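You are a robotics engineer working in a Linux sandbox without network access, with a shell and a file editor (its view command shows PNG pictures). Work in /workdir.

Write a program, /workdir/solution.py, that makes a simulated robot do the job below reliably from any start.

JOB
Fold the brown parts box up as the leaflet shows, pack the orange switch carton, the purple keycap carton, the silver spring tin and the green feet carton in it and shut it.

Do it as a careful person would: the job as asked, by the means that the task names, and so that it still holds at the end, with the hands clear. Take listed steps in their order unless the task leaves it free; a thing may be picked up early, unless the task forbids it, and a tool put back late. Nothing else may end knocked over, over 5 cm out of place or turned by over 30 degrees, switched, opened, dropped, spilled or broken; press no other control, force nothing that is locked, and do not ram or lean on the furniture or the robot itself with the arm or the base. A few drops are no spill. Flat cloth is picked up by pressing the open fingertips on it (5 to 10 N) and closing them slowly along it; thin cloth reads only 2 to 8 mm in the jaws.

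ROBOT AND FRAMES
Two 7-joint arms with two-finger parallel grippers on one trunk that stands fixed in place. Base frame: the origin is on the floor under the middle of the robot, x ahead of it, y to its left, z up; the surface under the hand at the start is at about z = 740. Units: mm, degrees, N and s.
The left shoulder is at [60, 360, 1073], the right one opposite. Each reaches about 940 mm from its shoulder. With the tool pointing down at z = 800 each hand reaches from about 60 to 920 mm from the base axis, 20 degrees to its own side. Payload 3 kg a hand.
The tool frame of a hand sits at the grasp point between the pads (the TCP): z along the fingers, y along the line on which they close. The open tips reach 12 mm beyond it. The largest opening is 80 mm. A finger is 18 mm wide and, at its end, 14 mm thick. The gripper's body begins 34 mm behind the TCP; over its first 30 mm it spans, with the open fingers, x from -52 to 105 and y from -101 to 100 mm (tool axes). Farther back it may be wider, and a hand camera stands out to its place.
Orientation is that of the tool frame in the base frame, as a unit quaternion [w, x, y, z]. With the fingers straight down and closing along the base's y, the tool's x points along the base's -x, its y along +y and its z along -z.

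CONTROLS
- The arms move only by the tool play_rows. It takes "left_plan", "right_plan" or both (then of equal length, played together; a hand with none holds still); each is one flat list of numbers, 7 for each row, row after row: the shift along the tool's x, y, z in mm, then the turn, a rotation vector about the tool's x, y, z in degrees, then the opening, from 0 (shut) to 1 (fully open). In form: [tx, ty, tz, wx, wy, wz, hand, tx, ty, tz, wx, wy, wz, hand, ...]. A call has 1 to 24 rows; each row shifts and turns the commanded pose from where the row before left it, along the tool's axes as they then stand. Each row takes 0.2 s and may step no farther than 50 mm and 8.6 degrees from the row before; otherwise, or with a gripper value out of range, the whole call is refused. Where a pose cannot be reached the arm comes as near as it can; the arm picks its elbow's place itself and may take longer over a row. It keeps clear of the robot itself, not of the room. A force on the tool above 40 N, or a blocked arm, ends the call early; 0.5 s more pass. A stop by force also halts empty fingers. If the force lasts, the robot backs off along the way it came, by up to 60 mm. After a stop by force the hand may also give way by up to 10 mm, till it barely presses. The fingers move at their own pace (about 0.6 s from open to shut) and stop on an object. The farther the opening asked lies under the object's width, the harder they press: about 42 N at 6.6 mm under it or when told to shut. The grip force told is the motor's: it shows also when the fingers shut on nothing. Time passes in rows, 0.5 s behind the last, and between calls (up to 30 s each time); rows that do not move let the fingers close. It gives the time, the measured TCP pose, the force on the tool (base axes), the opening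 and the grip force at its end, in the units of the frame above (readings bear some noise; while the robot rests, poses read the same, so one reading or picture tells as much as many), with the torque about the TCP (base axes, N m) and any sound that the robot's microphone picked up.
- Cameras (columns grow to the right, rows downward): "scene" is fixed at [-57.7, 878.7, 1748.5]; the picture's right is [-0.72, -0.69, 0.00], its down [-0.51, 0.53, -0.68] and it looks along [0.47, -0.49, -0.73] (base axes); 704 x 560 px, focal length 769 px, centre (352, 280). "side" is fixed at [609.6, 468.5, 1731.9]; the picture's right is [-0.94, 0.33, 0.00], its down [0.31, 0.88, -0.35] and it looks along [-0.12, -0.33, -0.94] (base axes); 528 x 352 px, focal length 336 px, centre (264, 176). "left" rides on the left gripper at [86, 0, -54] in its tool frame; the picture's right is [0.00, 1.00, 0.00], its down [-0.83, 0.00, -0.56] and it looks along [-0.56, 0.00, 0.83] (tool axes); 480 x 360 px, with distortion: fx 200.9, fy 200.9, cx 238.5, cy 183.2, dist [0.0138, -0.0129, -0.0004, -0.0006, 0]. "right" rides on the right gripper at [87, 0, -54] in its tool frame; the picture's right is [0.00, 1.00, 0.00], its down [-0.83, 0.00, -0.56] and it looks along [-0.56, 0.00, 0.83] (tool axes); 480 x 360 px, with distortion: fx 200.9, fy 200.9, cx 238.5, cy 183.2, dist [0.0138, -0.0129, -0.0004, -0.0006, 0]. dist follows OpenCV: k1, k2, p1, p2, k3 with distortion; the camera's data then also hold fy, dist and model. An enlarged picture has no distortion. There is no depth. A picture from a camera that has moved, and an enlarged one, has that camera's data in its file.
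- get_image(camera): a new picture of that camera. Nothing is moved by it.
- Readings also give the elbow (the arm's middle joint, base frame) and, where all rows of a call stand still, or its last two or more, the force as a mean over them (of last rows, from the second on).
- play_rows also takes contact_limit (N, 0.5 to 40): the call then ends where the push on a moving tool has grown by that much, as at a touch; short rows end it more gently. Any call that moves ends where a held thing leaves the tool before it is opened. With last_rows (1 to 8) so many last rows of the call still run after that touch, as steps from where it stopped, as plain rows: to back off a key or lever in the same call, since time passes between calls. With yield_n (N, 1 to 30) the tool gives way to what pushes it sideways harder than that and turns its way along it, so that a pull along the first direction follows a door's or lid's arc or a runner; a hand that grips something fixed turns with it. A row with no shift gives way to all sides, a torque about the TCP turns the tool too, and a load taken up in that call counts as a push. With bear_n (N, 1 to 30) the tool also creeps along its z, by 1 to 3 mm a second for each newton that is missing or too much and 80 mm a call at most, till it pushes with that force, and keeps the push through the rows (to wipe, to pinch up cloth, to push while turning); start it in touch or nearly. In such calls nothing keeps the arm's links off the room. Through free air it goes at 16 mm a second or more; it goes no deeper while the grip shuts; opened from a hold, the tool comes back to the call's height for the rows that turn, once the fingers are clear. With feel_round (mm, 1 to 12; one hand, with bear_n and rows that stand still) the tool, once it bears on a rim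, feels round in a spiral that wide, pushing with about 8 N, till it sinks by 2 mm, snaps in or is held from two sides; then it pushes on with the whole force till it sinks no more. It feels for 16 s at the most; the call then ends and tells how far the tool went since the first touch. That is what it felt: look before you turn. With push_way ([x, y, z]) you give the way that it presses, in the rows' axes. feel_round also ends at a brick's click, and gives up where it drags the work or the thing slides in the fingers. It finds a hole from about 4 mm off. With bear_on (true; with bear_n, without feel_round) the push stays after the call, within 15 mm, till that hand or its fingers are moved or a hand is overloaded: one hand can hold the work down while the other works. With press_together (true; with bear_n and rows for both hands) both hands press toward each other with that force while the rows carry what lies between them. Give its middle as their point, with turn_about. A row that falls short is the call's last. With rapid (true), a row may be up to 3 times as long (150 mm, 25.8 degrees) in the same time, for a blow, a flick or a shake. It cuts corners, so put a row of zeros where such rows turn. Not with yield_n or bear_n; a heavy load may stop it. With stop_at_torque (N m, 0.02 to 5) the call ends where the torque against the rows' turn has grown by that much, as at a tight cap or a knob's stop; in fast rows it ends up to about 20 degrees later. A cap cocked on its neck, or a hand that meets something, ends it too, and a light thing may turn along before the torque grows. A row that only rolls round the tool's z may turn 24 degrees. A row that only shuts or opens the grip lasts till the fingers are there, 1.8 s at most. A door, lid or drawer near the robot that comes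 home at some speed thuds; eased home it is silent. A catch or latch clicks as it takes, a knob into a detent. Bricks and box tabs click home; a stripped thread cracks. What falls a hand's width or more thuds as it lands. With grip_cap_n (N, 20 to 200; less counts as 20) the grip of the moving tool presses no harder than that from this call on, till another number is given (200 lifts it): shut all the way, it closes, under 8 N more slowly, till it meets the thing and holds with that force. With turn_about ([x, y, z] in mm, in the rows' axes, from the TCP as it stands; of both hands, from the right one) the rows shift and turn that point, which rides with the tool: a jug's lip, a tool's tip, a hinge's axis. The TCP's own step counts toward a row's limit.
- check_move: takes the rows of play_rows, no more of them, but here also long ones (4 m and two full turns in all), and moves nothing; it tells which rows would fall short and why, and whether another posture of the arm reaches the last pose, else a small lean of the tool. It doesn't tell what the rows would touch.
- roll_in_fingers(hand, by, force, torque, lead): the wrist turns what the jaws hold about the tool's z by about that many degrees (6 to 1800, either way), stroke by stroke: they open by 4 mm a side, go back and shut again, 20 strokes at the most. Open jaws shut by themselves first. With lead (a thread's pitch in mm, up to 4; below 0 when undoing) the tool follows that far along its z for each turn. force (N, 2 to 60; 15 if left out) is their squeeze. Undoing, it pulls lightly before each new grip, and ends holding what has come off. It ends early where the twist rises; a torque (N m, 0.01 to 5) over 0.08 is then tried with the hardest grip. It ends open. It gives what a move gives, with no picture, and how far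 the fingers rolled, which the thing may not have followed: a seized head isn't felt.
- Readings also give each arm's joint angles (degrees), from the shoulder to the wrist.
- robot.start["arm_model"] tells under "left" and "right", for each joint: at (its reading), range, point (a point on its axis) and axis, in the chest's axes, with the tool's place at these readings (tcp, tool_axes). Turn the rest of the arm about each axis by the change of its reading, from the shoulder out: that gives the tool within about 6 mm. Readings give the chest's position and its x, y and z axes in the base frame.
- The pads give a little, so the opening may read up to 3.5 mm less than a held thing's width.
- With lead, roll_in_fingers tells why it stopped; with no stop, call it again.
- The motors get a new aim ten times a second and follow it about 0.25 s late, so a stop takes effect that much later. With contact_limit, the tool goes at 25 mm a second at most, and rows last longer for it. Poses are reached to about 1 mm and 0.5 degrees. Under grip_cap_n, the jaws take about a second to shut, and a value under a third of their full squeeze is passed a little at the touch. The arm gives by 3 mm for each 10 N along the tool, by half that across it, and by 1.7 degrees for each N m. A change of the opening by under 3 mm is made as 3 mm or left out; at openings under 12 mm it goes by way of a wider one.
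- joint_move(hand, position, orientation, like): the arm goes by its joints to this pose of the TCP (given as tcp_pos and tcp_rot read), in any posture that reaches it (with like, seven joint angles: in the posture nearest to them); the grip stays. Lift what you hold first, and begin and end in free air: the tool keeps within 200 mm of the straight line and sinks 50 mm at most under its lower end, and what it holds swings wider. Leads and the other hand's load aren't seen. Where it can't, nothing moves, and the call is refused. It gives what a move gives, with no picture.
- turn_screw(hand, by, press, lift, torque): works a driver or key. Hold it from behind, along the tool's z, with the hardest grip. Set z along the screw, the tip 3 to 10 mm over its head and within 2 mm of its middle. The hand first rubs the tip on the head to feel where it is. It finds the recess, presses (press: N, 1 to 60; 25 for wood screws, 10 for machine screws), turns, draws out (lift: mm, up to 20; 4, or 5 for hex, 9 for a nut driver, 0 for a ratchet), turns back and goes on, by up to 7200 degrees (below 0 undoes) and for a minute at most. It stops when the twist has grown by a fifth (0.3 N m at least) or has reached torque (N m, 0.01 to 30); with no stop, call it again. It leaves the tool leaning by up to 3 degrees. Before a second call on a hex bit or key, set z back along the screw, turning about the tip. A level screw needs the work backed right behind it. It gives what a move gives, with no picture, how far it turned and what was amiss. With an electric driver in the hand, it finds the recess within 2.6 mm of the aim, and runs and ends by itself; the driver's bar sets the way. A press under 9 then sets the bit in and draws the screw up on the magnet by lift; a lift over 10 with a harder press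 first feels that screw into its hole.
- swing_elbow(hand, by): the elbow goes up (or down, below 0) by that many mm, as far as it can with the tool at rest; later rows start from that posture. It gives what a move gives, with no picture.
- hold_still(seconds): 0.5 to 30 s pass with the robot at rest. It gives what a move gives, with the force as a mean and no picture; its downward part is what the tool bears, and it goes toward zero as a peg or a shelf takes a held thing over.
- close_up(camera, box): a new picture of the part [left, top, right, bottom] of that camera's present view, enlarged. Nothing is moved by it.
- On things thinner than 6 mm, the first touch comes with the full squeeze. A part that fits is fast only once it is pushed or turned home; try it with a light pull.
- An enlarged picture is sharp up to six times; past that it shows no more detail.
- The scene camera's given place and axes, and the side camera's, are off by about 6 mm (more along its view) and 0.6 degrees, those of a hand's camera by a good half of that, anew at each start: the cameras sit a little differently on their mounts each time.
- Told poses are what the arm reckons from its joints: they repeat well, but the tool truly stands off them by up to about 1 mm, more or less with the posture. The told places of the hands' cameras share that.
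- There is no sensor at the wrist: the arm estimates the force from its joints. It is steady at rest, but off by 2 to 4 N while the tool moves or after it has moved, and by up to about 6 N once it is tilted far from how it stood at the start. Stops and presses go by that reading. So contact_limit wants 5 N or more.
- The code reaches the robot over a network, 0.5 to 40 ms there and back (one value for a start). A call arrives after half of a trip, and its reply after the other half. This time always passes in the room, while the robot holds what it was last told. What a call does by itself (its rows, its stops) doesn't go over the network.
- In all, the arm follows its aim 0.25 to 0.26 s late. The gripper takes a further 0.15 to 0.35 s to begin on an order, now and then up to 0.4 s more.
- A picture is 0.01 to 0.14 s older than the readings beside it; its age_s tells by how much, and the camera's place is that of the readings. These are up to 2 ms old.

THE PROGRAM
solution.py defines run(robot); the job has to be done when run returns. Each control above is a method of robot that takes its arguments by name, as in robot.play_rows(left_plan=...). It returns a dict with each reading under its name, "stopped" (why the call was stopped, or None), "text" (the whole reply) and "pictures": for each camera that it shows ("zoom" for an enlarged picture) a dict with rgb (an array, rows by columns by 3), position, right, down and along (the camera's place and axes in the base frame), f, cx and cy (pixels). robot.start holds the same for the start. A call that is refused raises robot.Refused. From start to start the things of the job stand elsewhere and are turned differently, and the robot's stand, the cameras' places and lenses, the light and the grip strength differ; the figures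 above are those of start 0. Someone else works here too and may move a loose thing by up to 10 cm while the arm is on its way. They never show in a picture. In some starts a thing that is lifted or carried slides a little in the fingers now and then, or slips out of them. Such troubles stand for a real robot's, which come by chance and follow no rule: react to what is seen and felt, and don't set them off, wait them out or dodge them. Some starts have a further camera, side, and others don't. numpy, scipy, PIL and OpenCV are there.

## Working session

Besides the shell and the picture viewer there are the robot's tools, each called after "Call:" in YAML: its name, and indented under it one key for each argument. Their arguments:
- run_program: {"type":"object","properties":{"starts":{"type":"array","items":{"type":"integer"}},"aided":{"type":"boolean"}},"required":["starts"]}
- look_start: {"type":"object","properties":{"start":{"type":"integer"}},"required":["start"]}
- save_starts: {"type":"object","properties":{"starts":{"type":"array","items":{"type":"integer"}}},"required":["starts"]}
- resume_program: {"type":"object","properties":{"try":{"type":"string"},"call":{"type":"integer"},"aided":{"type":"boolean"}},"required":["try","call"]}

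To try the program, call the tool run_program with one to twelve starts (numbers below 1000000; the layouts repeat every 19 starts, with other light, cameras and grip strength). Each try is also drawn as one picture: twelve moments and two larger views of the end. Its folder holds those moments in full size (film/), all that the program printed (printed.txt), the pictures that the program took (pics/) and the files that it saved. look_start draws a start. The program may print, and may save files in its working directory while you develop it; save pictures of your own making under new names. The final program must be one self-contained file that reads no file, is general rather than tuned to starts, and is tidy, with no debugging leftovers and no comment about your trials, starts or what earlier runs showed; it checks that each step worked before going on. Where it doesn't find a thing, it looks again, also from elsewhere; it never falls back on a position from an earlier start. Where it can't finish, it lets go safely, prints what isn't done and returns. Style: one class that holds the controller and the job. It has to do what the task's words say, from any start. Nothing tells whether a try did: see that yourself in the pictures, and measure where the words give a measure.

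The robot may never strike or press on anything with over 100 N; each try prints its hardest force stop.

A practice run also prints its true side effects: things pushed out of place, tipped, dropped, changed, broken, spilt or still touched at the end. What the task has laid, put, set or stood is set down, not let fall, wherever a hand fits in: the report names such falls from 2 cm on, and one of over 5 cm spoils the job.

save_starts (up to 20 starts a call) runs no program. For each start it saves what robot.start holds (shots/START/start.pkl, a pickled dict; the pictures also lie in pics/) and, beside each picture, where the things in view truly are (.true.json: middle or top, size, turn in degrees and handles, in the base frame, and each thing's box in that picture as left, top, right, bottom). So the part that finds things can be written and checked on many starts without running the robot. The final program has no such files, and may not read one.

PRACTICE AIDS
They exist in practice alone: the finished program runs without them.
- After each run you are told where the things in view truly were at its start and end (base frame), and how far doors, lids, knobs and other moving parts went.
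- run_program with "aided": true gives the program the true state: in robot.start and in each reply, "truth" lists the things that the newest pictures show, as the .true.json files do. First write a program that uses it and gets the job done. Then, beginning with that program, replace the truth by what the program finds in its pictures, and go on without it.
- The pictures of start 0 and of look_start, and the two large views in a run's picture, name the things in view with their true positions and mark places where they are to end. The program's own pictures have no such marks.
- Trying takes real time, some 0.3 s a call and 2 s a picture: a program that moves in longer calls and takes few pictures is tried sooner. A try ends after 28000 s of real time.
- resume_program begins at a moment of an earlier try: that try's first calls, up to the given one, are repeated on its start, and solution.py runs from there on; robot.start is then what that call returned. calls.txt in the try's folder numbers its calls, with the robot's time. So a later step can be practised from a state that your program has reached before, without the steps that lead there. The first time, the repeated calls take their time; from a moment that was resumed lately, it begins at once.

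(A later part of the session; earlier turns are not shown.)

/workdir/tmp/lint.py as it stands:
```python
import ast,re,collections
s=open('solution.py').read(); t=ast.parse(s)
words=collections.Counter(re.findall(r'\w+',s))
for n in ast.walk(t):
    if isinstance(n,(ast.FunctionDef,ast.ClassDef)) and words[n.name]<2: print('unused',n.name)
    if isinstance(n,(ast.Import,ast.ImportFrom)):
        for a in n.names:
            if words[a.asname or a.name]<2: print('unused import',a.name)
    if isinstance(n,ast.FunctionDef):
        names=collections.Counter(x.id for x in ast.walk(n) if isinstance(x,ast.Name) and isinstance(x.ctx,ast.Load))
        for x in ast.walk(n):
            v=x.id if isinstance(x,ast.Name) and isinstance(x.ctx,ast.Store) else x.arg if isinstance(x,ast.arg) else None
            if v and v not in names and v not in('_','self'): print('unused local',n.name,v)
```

```bash
cd /workdir; cat src/c_vision.py; cat r.sh m.sh; cat tmp/arms4.py
```

```text
    # ---------------------------------------------------------------- seeing

    def photograph(self, hand):
        """A picture without distortion, with the parts that the robot hides marked."""
        picture = self.call('get_image', camera=hand)['pictures'][hand]
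        K = np.array([[picture['f'], 0, picture['cx']], [0, picture.get('fy', picture['f']), picture['cy']], [0, 0, 1]])
        rgb = np.asarray(picture['rgb'], np.float32)
        maps = cv2.initUndistortRectifyMap(K, np.asarray(picture.get('dist', np.zeros(5)), float), None, K,
                                           rgb.shape[1::-1], cv2.CV_32FC1)
        view = {'hand': hand, 'K': K, 'eye': vec(*picture['position']),
                'axes': np.array([picture[key] for key in ('right', 'down', 'along')], float),
                'rgb': cv2.remap(rgb, *maps, cv2.INTER_LINEAR, borderMode=cv2.BORDER_REPLICATE)}
        robot = []
        for which in HANDS:
            point, R, opening = self.measured(which)
            parts = gripper(opening)
            if which != hand:
                parts += [block((-55, 110), (-20, 20), (-90, -42)), block((-70, 70), (-70, 90), (-360, -108))]
            robot += [part @ R.T + point for part in parts]
        view['hidden'] = cv2.dilate(self.silhouette(view, robot), np.ones((9, 9), np.uint8)) > 0
        if hand not in self.white:
            self.white[hand] = self.table_colour(view)
        return self.classify(view)

    def classify(self, view):
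        """Add three maps: 'plain' is 1 on the table and 0 on card in any shade, 'card' marks the brown pixels,
        'cover' those where no outline can be made out."""
        red, green, blue = np.moveaxis(view['rgb'] / self.white[view['hand']], -1, 0)
        view['plain'] = ((blue - 0.62 * red) / 0.38).astype(np.float32)
        red, green, blue = (cv2.GaussianBlur(c, (0, 0), 0.8) for c in (red, green, blue))
        warmth = (red - blue) / (red + green + blue + 0.05)
        view['card'] = (warmth > 0.065) & (warmth < 0.33) & (green < red) & (green > blue) & (red > 0.12)
        view['cover'] = view['hidden'] | (np.maximum(red, blue) < 0.4) & ~view['card']
        return view

    def table_colour(self, view):
        spots = block(np.arange(400, 760, 6), np.arange(-350, 560, 6), [TABLE])
        rgb = self.sample(view, view['rgb'], spots)[self.visible(view, spots)]
        warmth = (rgb[:, 0] - rgb[:, 2]) / (rgb.sum(1) + 1)
        grey = (warmth > -0.08) & (warmth < 0.1) & (rgb.min(1) > 60)
        if grey.sum() < 100:
            raise Setback('the table is not in view')
        return np.median(rgb[grey & (warmth <= np.percentile(warmth[grey], 70))], 0)

    def to_camera(self, view, points, mount=None):
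        mount = self.mount[view['hand']] if mount is None else mount
        return ((points - view['eye']) @ view['axes'].T - mount[:3]) @ rot(mount[3:])

    def project(self, view, points, mount=None):
        local = self.to_camera(view, points, mount)
        return (local / np.maximum(local[..., 2:], 1e-3)) @ view['K'][:2].T

    @staticmethod
    def lookup(image, pixels, outside=0):
        """An image's values at pixel coordinates of any shape."""
        flat = np.clip(pixels, -9999, 9999).astype(np.float32).reshape(-1, 2)
        rows = np.resize(flat, (len(flat) // 1000 + 1, 1000, 2))
        values = cv2.remap(image.astype(np.float32), rows, None, cv2.INTER_LINEAR, borderValue=outside)
        return values.reshape(-1, *image.shape[2:])[:len(flat)].reshape(pixels.shape[:-1] + image.shape[2:])

    def sample(self, view, image, points):
        return self.lookup(image, self.project(view, points))

    def visible(self, view, points):
        return self.sample(view, ~view['hidden'], points) > 0.99

    def rim(self, view, solid):
        """The corners of a convex solid's outline in a view, as weights of the solid's own corners."""
        depth = self.to_camera(view, solid)[:, 2] - 15
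        own = np.eye(len(solid))
        weights = [*own[depth > 0], *((depth[i] * own[j] - depth[j] * own[i]) / (depth[i] - depth[j])
                                      for i in np.flatnonzero(depth > 0) for j in np.flatnonzero(depth <= 0))]
        if len(weights) < 3:
            return own[:0]
        weights = np.array(weights)
        pixels = self.project(view, weights @ solid).astype(np.float32)
        return weights[cv2.convexHull(pixels, returnPoints=False).ravel()]

    def silhouette(self, view, solids):
        mask = np.zeros(view['rgb'].shape[:2], np.uint8)
        for solid in solids:
            corners = self.rim(view, solid) @ solid
            if len(corners) > 2:
                cv2.fillPoly(mask, [np.round(8 * self.project(view, corners)).astype(np.int32)], 1, shift=3)
        return mask

    def outline(self, view, solids, cover):
        """Spots along the visible outline of solids, as weights of all their corners, and its normals."""
        starts = np.cumsum([0, *map(len, solids)])
        spots, normals = [np.zeros((0, starts[-1]))], [np.zeros((0, 2))]
        for solid, start in zip(solids, starts):
            rim = self.rim(view, solid)
            pixels = self.project(view, rim @ solid)
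            for i in range(len(rim)):
                count = round(np.linalg.norm((rim[i] - rim[i - 1]) @ solid) / 4)
                du, dv = pixels[i] - pixels[i - 1]
                if count and np.hypot(du, dv) > 1:
                    t = (np.arange(count)[:, None] + 0.5) / count
                    spots.append(np.zeros((count, starts[-1])))
                    spots[-1][:, start:start + len(solid)] = rim[i - 1] + (rim[i] - rim[i - 1]) * t
                    normals.append(np.tile(vec(dv, -du) / np.hypot(du, dv), (count, 1)))
        spots, normals = np.vstack(spots), np.vstack(normals)
        across = self.project(view, spots @ np.vstack(solids))[:, None] + normals[:, None] * vec(-3, 2, 4)[:, None]
        free = (self.lookup(self.silhouette(view, solids), across[:, 1:]) < 0.3).all(1)
        free &= (self.lookup(cover, across, outside=1) < 0.01).all(1)
        return spots[free], normals[free]

    def edges(self, image, pixels, normals, reach):
        """How far along each normal the image steps up from about 0 toward 1; NaN where it does not."""
        offsets = np.arange(-reach - 2.5, reach + 2.6, 0.5)
        line = self.lookup(image, pixels[:, None] + normals[:, None] * offsets[:, None], outside=np.nan)
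        inside, outside, slope = line[:, :-10], line[:, 10:], line[:, 7:-3] - line[:, 3:-7]
        offsets = offsets[5:-5]
        good = (outside - inside > 0.3) & (inside < 0.45 * outside)
        merit = np.where(good, np.nan_to_num(slope) * (1 - 0.3 * (offsets / reach) ** 2), 0)
        near = np.abs(offsets - offsets[merit.argmax(1), None]) < 1.1
        weight = np.where(near, np.maximum(np.nan_to_num(slope), 0) ** 3, 0)
        return np.where(merit.max(1) > 0.12, weight @ offsets / (weight.sum(1) + 1e-9), np.nan)

    def fit(self, views, shape, start, spread, image='plain', reaches=(9, 5, 3, 3), mounts=False):
        """Adjust the values of shape(values), a list of convex solids, till its outline lies on the edges.

        With `mounts` the last twelve values are the errors of the two cameras' mounts.
        Gives the values and, for each view, how many outline spots were found and how many looked for.
        """
        def mount(values, view):
            return values[-12:].reshape(2, 6)[list(HANDS).index(view['hand'])] if mounts else None

        start, spread = np.array(start, float), np.array(spread, float)
        values = start.copy()
        for reach in reaches:
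            solids = shape(values)
            trials = [(trial, np.vstack(shape(trial))) for trial in values + 0.05 * np.eye(len(values))]
            slopes, misses, tally = [np.zeros((0, len(values)))], [[]], []
            for view in views:
                spots, normals = self.outline(view, solids, view['cover'])
                pixels = self.project(view, spots @ np.vstack(solids))
                miss = self.edges(view[image], pixels, normals, reach)
                found = np.isfinite(miss)
                moves = [((self.project(view, spots[found] @ corners, mount(trial, view)) - pixels[found])
                          * normals[found]).sum(1) / 0.05 for trial, corners in trials]
                slopes.append(np.array(moves).T)
                misses.append(miss[found])
                tally.append(((np.abs(miss[found]) < 1.5).sum(), len(miss)))
            slope, miss, change = np.vstack(slopes), np.concatenate(misses), np.zeros(len(values))
            for scale in (reach / 2, reach / 4, reach / 6):
                weight = 0.4 / (1 + ((miss - slope @ change) / scale) ** 2)
                change = np.linalg.solve(slope.T * weight @ slope + np.diag(spread ** -2),
                                         slope.T @ (weight * miss) + (start - values) / spread ** 2)
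            values += change
            if mounts:
                self.mount = dict(zip(HANDS, values[-12:].reshape(2, 6).copy()))
        return values, np.array(tally)

    def panels(self, box, angle):
        """The corners of all panels in the base frame."""
        placed = {'floor': (rot(Z, box[2]), vec(*box[:2], TABLE))}
        for name, (parent, crease, azimuth, _) in list(PANELS.items())[1:]:
            R, origin = placed[parent]
            fold = rot(heading(azimuth - 90), angle.get(name, 0))
            placed[name] = R @ fold, origin + R @ (crease - fold @ crease)
        return [PANELS[name][3] @ R.T + origin for name, (R, origin) in placed.items()]

    def fit_box(self, views, spread=(6, 6, 3), reaches=(9, 5, 3, 3)):
        """The box's place and the angles of its raised panels, with the tally of the fit."""
        raised = [name for name in CREASES if self.angle[name] > 0 and name not in self.locked]

        def shape(values):
            return self.panels(values, {**self.angle, **dict(zip(raised, values[3:]))})

        values, tally = self.fit(views, shape, [*self.box, *(self.angle[name] for name in raised)],
                                 [*spread, *[4] * len(raised)], reaches=reaches)
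        return values[:3], dict(zip(raised, np.maximum(values[3:], 0))), tally.sum(0)

    def mismatch(self, views, angle):
        """How many pixels tell against the box having these angles."""
        solids = self.panels(self.box, {**self.angle, **angle})
        return sum(((self.silhouette(view, solids) != view['card']) & ~view['hidden']).sum() for view in views)

    def search(self, views, masks, shape, near, level, cell, half, turns):
        """The place (x, y, yaw) where the shadows that shape(place) casts from the cameras cover the masks best."""
        xs, ys = np.arange(200, 950, cell), np.arange(-450, 750, cell)
        xs, ys = (np.pad(v, half, 'reflect', reflect_type='odd') for v in (xs, ys))
        spots = block(xs, ys, [level]).reshape(len(xs), len(ys), 3)
        on_table = (spots[..., 0] > self.edge + 15) & (spots[..., 0] < self.leaflet + 10)
        maps = [((2 * self.sample(view, mask, spots) - 1) * self.visible(view, spots) * on_table).astype(np.float32)
                for view, mask in zip(views, masks)]
        best = -np.inf
        for yaw in turns:
            score = 0
            for view, seen in zip(views, maps):
                shadow = np.zeros((2 * half + 1, 2 * half + 1), np.uint8)
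                for solid in shape((*near, yaw)):
                    rays = solid - view['eye']
                    cast = (view['eye'] + rays * (level - view['eye'][2]) / rays[:, 2:])[:, :2]
                    corners = np.round((cast - near)[:, ::-1] / cell + half).astype(np.int32)
                    cv2.fillPoly(shadow, [cv2.convexHull(corners)], 1)
                pattern = 2.0 * shadow - cv2.dilate(shadow, np.ones((half // 5 | 1,) * 2, np.uint8))
                score = score + cv2.matchTemplate(seen, pattern.astype(np.float32), cv2.TM_CCORR)
            i, j = np.unravel_index(score.argmax(), score.shape)
            if score[i, j] > best:
                best, place = score[i, j], vec(xs[i + half], ys[j + half], yaw)
        return place

    def search_box(self, views):
        return self.search(views, [view['card'] for view in views], lambda box: self.panels(box, self.angle),
                           vec(520, 200) if self.box is None else self.box[:2], TABLE, 5, 69, range(-180, 180, 3))

    def coloured(self, view, name):
        """The pixels that have a part's colour; those of the tin are grey and do not blend into the table."""
        rgb = cv2.GaussianBlur(view['rgb'], (0, 0), 0.8)
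        hue, saturation, _ = cv2.split(cv2.cvtColor(rgb / self.white[view['hand']], cv2.COLOR_RGB2HSV))
        if PARTS[name].hues:
            low, high = PARTS[name].hues
            brown = (hue > 26) & (hue < 50) & (rgb[..., 0] < 235)
            return (saturation > 0.13) & ((hue - low) % 360 < high - low) & ~brown
        span = view['K'][0, 0] * PARTS[name].size[0] / (view['eye'][2] - TABLE - 20)
        grey = saturation < 0.13
        shade = gaussian_filter(rgb[..., 1] * grey, 3) / (gaussian_filter(1.0 * grey, 3) + 1e-6)
        even = grey & ~binary_dilation(grey & (np.abs(rgb[..., 1] - shade) > 6))
        _, areas = cv2.connectedComponents(even.astype(np.uint8), connectivity=4)
        table = even & (np.bincount(areas.ravel())[areas] > 2 * span ** 2)
        return binary_opening(grey & ~table, iterations=2)

    def cover(self, view, point):
        """The pixels where the robot, or a panel that stands before a point, hides what lies there."""
        before = [panel for panel in self.panels(self.box, self.angle)
                  if np.prod((np.array([view['eye'], point]) - panel[0]) @ (panel[len(panel) // 2] - panel[0])) < 0]
        return view['hidden'] | (self.silhouette(view, before) > 0)

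    def set_off(self, view, solid):
        """Add the map 'ground', 0 for the colours inside a solid's outline and 1 for those round it; set 'cover'."""
        view['cover'] = self.cover(view, solid.mean(0))
        mask = self.silhouette(view, [solid])
        ring = cv2.dilate(mask, np.ones((25, 25))) - cv2.dilate(mask, np.ones((5, 5)))
        bins = tuple(np.moveaxis(view['rgb'].clip(0, 255).astype(int) // 8, -1, 0))
        shares = []
        for area in (cv2.erode(mask, np.ones((5, 5))), ring):
            counts = np.zeros((32, 32, 32))
            np.add.at(counts, bins, area * ~view['cover'])
            shares.append(gaussian_filter(counts, 1.0)[bins] / (counts.sum() + 1) + 1e-6)
        view['ground'] = (shares[1] / sum(shares)).astype(np.float32)
        return (mask > 0) & ~view['cover']

    def fit_part(self, views, name, place):
        """A part's (x, y, yaw, level) fitted from near `place`, or None if it is not seen there."""
        spread = [6, 6, 6 if PARTS[name].hues else 0.1, 2 if len(views) > 1 else 0.1]
        for reaches in ((8, 5), (4, 3), (3, 3)):
            areas = [self.set_off(view, top_face(name, *place)) for view in views]
            place, tally = self.fit(views, lambda values: [top_face(name, *values)], place, spread, 'ground', reaches)
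        found, sought = tally.sum(0)
        share = np.mean([self.coloured(view, name)[area].sum() / (area.sum() + 1) for view, area in zip(views, areas)])
        return place if found > 0.65 * sought + 3 and share > 0.2 else None

    def search_part(self, views, name, near):
        part = PARTS[name]
        masks = [self.coloured(view, name) for view in views]
        for _ in range(3):
            rough = self.search(views, masks, lambda place: [top_face(name, *place)], near,
                                TABLE + CARD + part.size[2], 2.5, 30, range(0, 180, 10) if part.hues else [0])
            place = self.fit_part(views, name, (*rough, TABLE + CARD))
            if place is not None:
                return place
            for view, mask in zip(views, masks):
                mask &= self.silhouette(view, [top_face(name, *rough)]) == 0
        return None

    def fit_upset(self, views, masks, name, near, stance, level):
        """How well a part that rests about like `stance` on `level` covers the masks, and how it then lies."""
        corners = body(name, 0, stance)
        lit = slice(None) if PARTS[name].hues else corners[:, 2] > 8
        height = level + corners[:, 2].max()

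        def pose(place, change=(0,) * 6):
            return vec(*place[:2], height) + change[:3], rot(change[3:], 2) @ rot(Z, place[2]) @ stance

        place = self.search(views, masks, lambda place: [body(name, *pose(place))[lit]], near, height, 2.5, 40,
                            range(0, 180, 15))
        votes = [(mask - 0.4) * ~self.cover(view, pose(place)[0]) for view, mask in zip(views, masks)]

        def cost(change):
            solid = body(name, *pose(place, change))
            agreement = sum(vote[self.silhouette(view, [solid[lit]]) > 0].sum() for view, vote in zip(views, votes))
            return 30 * abs(min(solid[:, 2]) - level) ** 0.7 + 2 * np.hypot(*change[3:5]) - agreement

        best = np.zeros(6)
        for step in (10, 6, 3):
            options = {'initial_simplex': best + step * np.eye(7, 6), 'maxfev': 200}
            best = minimize(cost, best, method='Nelder-Mead', options=options).x
        return -cost(best), pose(place, best)

    def search_upset(self, views, name, near):
        """The middle and the axes of a part that may stand, lean or lie on something, or None if it is not seen."""
        masks = [self.coloured(view, name) for view in views]
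        rests = [(np.eye(3), 0), (np.eye(3), 20), (rot(X, 90), 0), (rot(Y, 90), 0)]
        merit, pose = max((self.fit_upset(views, masks, name, near, stance, TABLE + CARD + up) for stance, up in rests),
                          key=lambda fit: fit[0])
        return pose if merit > (400 if PARTS[name].hues else 80) else None
#!/bin/bash
# r.sh run call|vN "body" -> dev build resuming with saved state (body is indented here)
cat src/*.py dev/wrap.py > solution.py; printf 'STATE = "%s"\ndef run(robot):\n    d=start(robot, STATE)\n%s\n' "$(python3 st.py $1 $2)" "$(echo "$3" | sed 's/^/    /')" >> solution.py; python3 -m py_compile solution.py
#!/bin/bash
# m.sh "python body of run()"  -> dev build
cat src/*.py dev/wrap.py > solution.py; printf 'def run(robot):\n    %s\n' "$1" >> solution.py; python3 -m py_compile solution.py
import sys; sys.path.insert(0,'tmp')
from arms import *
from scipy.spatial.transform import Rotation
def spheres(W,a6,up,F,z):
    c=[(W+30*a6,60),(W+82*a6,50),(W+220*up,60),(W+180*up+52*a6,40),(W+140*up+80*a6,27),(W+100*up+87*a6,27),(W+55*up+95*a6,27),
       (F-35*z,47),(F+15*z,47),(W-15*a6,45),(F+70*z,45)]
    return np.array([p for p,_ in c]),np.array([r for _,r in c])
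def true_s(h,r):
    P,A=fk(h,r[h+'_joint angles']); z=-A[6]; k=-1 if h=='left' else 1
    return spheres(P[4],k*A[5],-A[4] if (P[3]-P[4])@A[4]<0 else A[4],P[7]-207*z,z)
def pred_s(h,r):
    w,*xyz=r[h+'_tcp_rot']; R=Rotation.from_quat([*xyz,w]).as_matrix(); p=np.array(r[h+'_tcp_pos']); z=R[:,2]
    F=p-207*z; sh=np.array([60,360*(1 if h=='left' else -1),1073]); u=sh-F; u-=z*(u@z); u/=np.linalg.norm(u); k=-1 if h=='left' else 1
    W=F+88*u; a=k*np.cross(u,z)*-1; up=(u-z)/2**.5
    return spheres(W,a,up,F,z)
def gap(a,b):
    D=np.linalg.norm(a[0][:,None]-b[0],axis=2)-a[1][:,None]-b[1]; return D.min(),np.unravel_index(D.argmin(),D.shape)
if __name__=='__main__':
  for d in sorted(sum((glob.glob(f'runs/{p}*') for p in sys.argv[1:]),[])):
    if not os.path.exists(d+'/trace.pkl'): continue
    out=[]
    for c in trace(d[5:]):
        r=c['reply']
        if 'left_elbow' not in r or c['control']=='get_image': continue
        L,R=true_s('left',r),true_s('right',r); g,w=gap(L,R)
        out.append((g,c['n'],c['who'][0],w,gap(L,pred_s('right',r))[0],gap(pred_s('left',r),pred_s('right',r))[0]))
    out.sort(); seen=[]; s=''
    for o in out:
        if all(abs(o[1]-n)>25 for n in seen):
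            seen.append(o[1]); s+=f' | {o[0]:.0f} #{o[1]} {o[2][:4]} {o[3][0]}-{o[3][1]} p{o[4]:.0f},{o[5]:.0f}'
        if len(seen)==4: break
    if out and out[0][0]<100: print(d[5:].replace('start',''),int(d.split('start')[1])%19,s)
```

```bash
cd /workdir; cat src/*.py > solution.py; python3 -m py_compile solution.py; awk 'length>120' solution.py; python3 tmp/lint.py
```

```text
unused run
unused __init__
unused local play plan
unused local play plan
unused local search_part mask
unused local search_part mask
```

Call:
run_program:
  starts: [4000,4001,4002,4003,4004,4005,4006,4007,4008,4009]

```text
start 4000: the program ran to its end; ended at 889 s after 544 calls; force stops 0; side effects: none; picture: runs/113_start4000/film.png
truly, at the start (base frame, mm): brown parts box middle [512.0, 193.0, 741.0], turned 0.0 degrees; orange switch carton middle [486.0, -265.0, 754.0], turned -167.0 degrees; brown parts box inside top [512.0, 195.0, 743.0], turned 0.0 degrees; purple keycap carton middle [380.0, -207.0, 753.0], turned -174.0 degrees; silver spring tin middle [478.0, -190.0, 753.0], turned -170.0 degrees; green feet carton middle [388.0, -283.0, 753.0], turned -164.0 degrees; teal t-shirt middle [479.0, -536.0, 786.0], its own corners (two of the hem, then the upper outer ends) [[577.0, -579.0, 742.0], [545.0, -560.0, 741.0], [576.0, -496.0, 770.0], [575.0, -510.0, 744.0]], the middle of its top edge [420.0, -515.0, 819.0], 12% lying open; brown parts box front wall middle [512.0, 107.0, 741.0], turned to -0.0 degrees (shut 90.0, open 0.0); brown parts box wall top middle [512.0, 79.0, 741.0], turned to -0.0 degrees (shut 90.0, open 0.0); brown parts box inner wall middle [512.0, 52.0, 741.0], turned to -0.0 degrees (shut 90.0, open 0.0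); brown parts box right front ear middle [633.0, 106.0, 741.0], turned to -0.0 degrees (shut 90.0, open 0.0); blue order tray middle [435.0, -236.0, 746.0], turned -170.0 degrees; brown parts box right side middle [633.0, 194.0, 741.0], turned to 0.0 degrees (shut 90.0, open 0.0); brown parts box left front ear middle [391.0, 105.0, 741.0], turned to -0.0 degrees (shut 90.0, open 0.0); brown parts box back wall middle [512.0, 280.0, 741.0], turned to -0.0 degrees (shut 90.0, open 0.0); brown parts box left side middle [391.0, 193.0, 741.0], turned to 0.0 degrees (shut 90.0, open 0.0)
truly, at the end (base frame, mm): brown parts box middle [501.0, 148.0, 741.0], turned -24.0 degrees; orange switch carton middle [513.0, 173.0, 753.0], turned 156.0 degrees; brown parts box inside top [502.0, 150.0, 743.0], turned -24.0 degrees; purple keycap carton middle [493.0, 130.0, 752.0], turned 156.0 degrees; silver spring tin middle [559.0, 122.0, 752.0], turned -169.0 degrees; green feet carton middle [444.0, 175.0, 752.0], turned 66.0 degrees; brown parts box wall top middle [478.0, 95.0, 791.0], turned to 89.4 degrees (shut 90.0, open 0.0); brown parts box front wall middle [476.0, 92.0, 766.0], turned to 89.4 degrees (shut 90.0, open 0.0); brown parts box inner wall middle [479.0, 98.0, 766.0], turned to 89.7 degrees (shut 90.0, open 0.0); brown parts box lid flap middle [481.0, 103.0, 764.0], turned to 84.2 degrees (shut 90.0, open 0.0); brown parts box lid middle [504.0, 155.0, 787.0], turned to 95.4 degrees (shut 90.0, open 0.0); brown parts box right lid wing middle [588.0, 116.0, 769.0], turned to 89.3 degrees (shut 90.0, open 0.0); brown parts box right side middle [590.0, 109.0, 766.0], turned to 89.8 degrees (shut 90.0, open 0.0); brown parts box left front ear middle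 [416.0, 122.0, 766.0], turned to 89.6 degrees (shut 90.0, open 0.0); brown parts box left back ear middle [462.0, 230.0, 766.0], turned to 89.5 degrees (shut 90.0, open 0.0); brown parts box back wall middle [527.0, 206.0, 766.0], turned to 87.6 degrees (shut 90.0, open 0.0)
truly, parts that move: brown parts box front wall turns from 90 (shut) to 0 (open) degrees: -0 at the start, -0 to 91.1 on the way, 89.4 at the end; brown parts box wall top turns from 90 (shut) to 0 (open) degrees: -0 at the start, -0 to 92.5 on the way, 89.4 at the end; brown parts box inner wall turns from 90 (shut) to 0 (open) degrees: -0 at the start, -0 to 108.9 on the way, 89.7 at the end; brown parts box right front ear turns from 90 (shut) to 0 (open) degrees: -0 at the start, -9.1 to 144.9 on the way, 89.6 at the end; brown parts box right side turns from 90 (shut) to 0 (open) degrees: 0 at the start, 0 to 138.9 on the way, 89.8 at the end; brown parts box left front ear turns from 90 (shut) to 0 (open) degrees: -0 at the start, -11.1 to 144.1 on the way, 89.6 at the end; brown parts box back wall turns from 90 (shut) to 0 (open) degrees: -0 at the start, -1.1 to 90.5 on the way, 87.6 at the end; brown parts box left side turns from 90 (shut) to 0 (open) degrees: 0 at the start, 0 to 139.9 on the way, 89.8 at the end
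The box is folded, packed and shut.

start 4001: the program ran to its end; ended at 887 s after 543 calls; force stops 0; side effects: none; picture: runs/113_start4001/film.png
truly, at the start (base frame, mm): brown parts box middle [491.0, 319.0, 741.0], turned 23.0 degrees; orange switch carton middle [462.0, -117.0, 754.0], turned 15.0 degrees; brown parts box inside top [490.0, 320.0, 743.0], turned 23.0 degrees; purple keycap carton middle [570.0, -171.0, 753.0], turned 8.0 degrees; silver spring tin middle [473.0, -192.0, 753.0], turned 12.0 degrees; green feet carton middle [559.0, -96.0, 753.0], turned 18.0 degrees; blue order tray middle [514.0, -145.0, 746.0], turned 12.0 degrees; brown parts box back wall middle [457.0, 398.0, 741.0], turned to -0.0 degrees (shut 90.0, open 0.0); brown parts box front wall middle [524.0, 239.0, 741.0], turned to -0.0 degrees (shut 90.0, open 0.0); brown parts box left side middle [379.0, 272.0, 741.0], turned to 0.0 degrees (shut 90.0, open 0.0); brown parts box wall top middle [535.0, 214.0, 741.0], turned to -0.0 degrees (shut 90.0, open 0.0); brown parts box left back ear middle [346.0, 351.0, 741.0], turned to 0.0 degrees (shut 90.0, open 0.0); brown parts box right side middle [602.0, 366.0, 741.0], turned to 0.0 degrees (shut 90.0, open 0.0); brown parts box left front ear middle [413.0, 191.0, 741.0], turned to -0.0 degrees (shut 90.0, open 0.0); brown parts box right back ear middle [569.0, 445.0, 741.0], turned to 0.0 degrees (shut 90.0, open 0.0); brown parts box lid middle [426.0, 473.0, 741.0], turned to -0.0 degrees (shut 90.0, open 0.0)
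truly, at the end (base frame, mm): brown parts box middle [500.0, 145.0, 741.0], turned -24.0 degrees; orange switch carton middle [511.0, 168.0, 753.0], turned -24.0 degrees; brown parts box inside top [501.0, 147.0, 743.0], turned -24.0 degrees; purple keycap carton middle [491.0, 126.0, 752.0], turned -24.0 degrees; silver spring tin middle [558.0, 119.0, 752.0], turned 13.0 degrees; green feet carton middle [440.0, 171.0, 752.0], turned -114.0 degrees; brown parts box wall top middle [476.0, 92.0, 791.0], turned to 86.5 degrees (shut 90.0, open 0.0); brown parts box right front ear middle [538.0, 64.0, 766.0], turned to 89.6 degrees (shut 90.0, open 0.0); brown parts box front wall middle [475.0, 88.0, 766.0], turned to 89.4 degrees (shut 90.0, open 0.0); brown parts box inner wall middle [478.0, 95.0, 767.0], turned to 92.7 degrees (shut 90.0, open 0.0); brown parts box lid flap middle [480.0, 99.0, 766.0], turned to 85.2 degrees (shut 90.0, open 0.0); brown parts box lid middle [503.0, 152.0, 788.0], turned to 94.5 degrees (shut 90.0, open 0.0); brown parts box right lid wing middle [586.0, 112.0, 770.0], turned to 89.4 degrees (shut 90.0, open 0.0); brown parts box right side middle [588.0, 106.0, 766.0], turned to 89.6 degrees (shut 90.0, open 0.0); brown parts box left front ear middle [415.0, 119.0, 766.0], turned to 89.6 degrees (shut 90.0, open 0.0); brown parts box left back ear middle [460.0, 226.0, 766.0], turned to 89.5 degrees (shut 90.0, open 0.0)
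truly, parts that move: brown parts box back wall turns from 90 (shut) to 0 (open) degrees: -0 at the start, -1.1 to 90.5 on the way, 87.5 at the end; brown parts box front wall turns from 90 (shut) to 0 (open) degrees: -0 at the start, -0 to 91.1 on the way, 89.4 at the end; brown parts box left side turns from 90 (shut) to 0 (open) degrees: 0 at the start, 0 to 138.3 on the way, 89.6 at the end; brown parts box wall top turns from 90 (shut) to 0 (open) degrees: -0 at the start, -0 to 91.9 on the way, 86.5 at the end; brown parts box left back ear turns from 90 (shut) to 0 (open) degrees: 0 at the start, -7.9 to 144.8 on the way, 89.5 at the end; brown parts box right side turns from 90 (shut) to 0 (open) degrees: 0 at the start, 0 to 139.4 on the way, 89.6 at the end; brown parts box left front ear turns from 90 (shut) to 0 (open) degrees: -0 at the start, -7.9 to 144.8 on the way, 89.6 at the end; brown parts box right back ear turns from 90 (shut) to 0 (open) degrees: 0 at the start, -10 to 145.7 on the way, 89.4 at the end
The box is folded, packed and shut.

start 4002: the program ran to its end; ended at 912 s after 566 calls; force stops 0; side effects: none; picture: runs/113_start4002/film.png
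truly, at the start (base frame, mm): brown parts box middle [597.0, 182.0, 741.0], turned -14.0 degrees; orange switch carton middle [589.0, -191.0, 754.0], turned -155.0 degrees; brown parts box inside top [597.0, 184.0, 743.0], turned -14.0 degrees; purple keycap carton middle [473.0, -156.0, 753.0], turned -162.0 degrees; silver spring tin middle [565.0, -119.0, 753.0], turned -158.0 degrees; green feet carton middle [496.0, -229.0, 753.0], turned -152.0 degrees; brown parts box left side middle [479.0, 211.0, 741.0], turned to 0.0 degrees (shut 90.0, open 0.0); brown parts box left front ear middle [458.0, 126.0, 741.0], turned to -0.0 degrees (shut 90.0, open 0.0); brown parts box front wall middle [576.0, 98.0, 741.0], turned to -0.0 degrees (shut 90.0, open 0.0); brown parts box left back ear middle [500.0, 294.0, 741.0], turned to 0.0 degrees (shut 90.0, open 0.0); brown parts box back wall middle [617.0, 266.0, 741.0], turned to -0.0 degrees (shut 90.0, open 0.0); blue order tray middle [533.0, -173.0, 746.0], turned -158.0 degrees; brown parts box wall top middle [569.0, 71.0, 741.0], turned to -0.0 degrees (shut 90.0, open 0.0); brown parts box inner wall middle [563.0, 45.0, 741.0], turned to -0.0 degrees (shut 90.0, open 0.0); brown parts box left lid wing middle [531.0, 374.0, 741.0], turned to 0.0 degrees (shut 90.0, open 0.0); brown parts box lid middle [637.0, 345.0, 741.0], turned to -0.0 degrees (shut 90.0, open 0.0)
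truly, at the end (base frame, mm): brown parts box middle [503.0, 145.0, 741.0], turned -24.0 degrees; orange switch carton middle [514.0, 170.0, 753.0], turned 155.0 degrees; brown parts box inside top [503.0, 147.0, 743.0], turned -24.0 degrees; purple keycap carton middle [493.0, 126.0, 752.0], turned 156.0 degrees; silver spring tin middle [560.0, 118.0, 752.0], turned -156.0 degrees; green feet carton middle [445.0, 172.0, 752.0], turned 65.0 degrees; brown parts box wall top middle [479.0, 92.0, 791.0], turned to 87.6 degrees (shut 90.0, open 0.0); brown parts box right front ear middle [540.0, 64.0, 766.0], turned to 89.6 degrees (shut 90.0, open 0.0); brown parts box front wall middle [477.0, 89.0, 766.0], turned to 89.4 degrees (shut 90.0, open 0.0); brown parts box inner wall middle [480.0, 95.0, 767.0], turned to 91.6 degrees (shut 90.0, open 0.0); brown parts box lid flap middle [482.0, 100.0, 767.0], turned to 85.7 degrees (shut 90.0, open 0.0); brown parts box lid middle [505.0, 152.0, 789.0], turned to 94.0 degrees (shut 90.0, open 0.0); brown parts box right lid wing middle [589.0, 112.0, 771.0], turned to 88.6 degrees (shut 90.0, open 0.0); brown parts box right side middle [591.0, 106.0, 766.0], turned to 89.6 degrees (shut 90.0, open 0.0); brown parts box left front ear middle [417.0, 120.0, 766.0], turned to 89.6 degrees (shut 90.0, open 0.0); brown parts box left back ear middle [463.0, 227.0, 766.0], turned to 89.4 degrees (shut 90.0, open 0.0)
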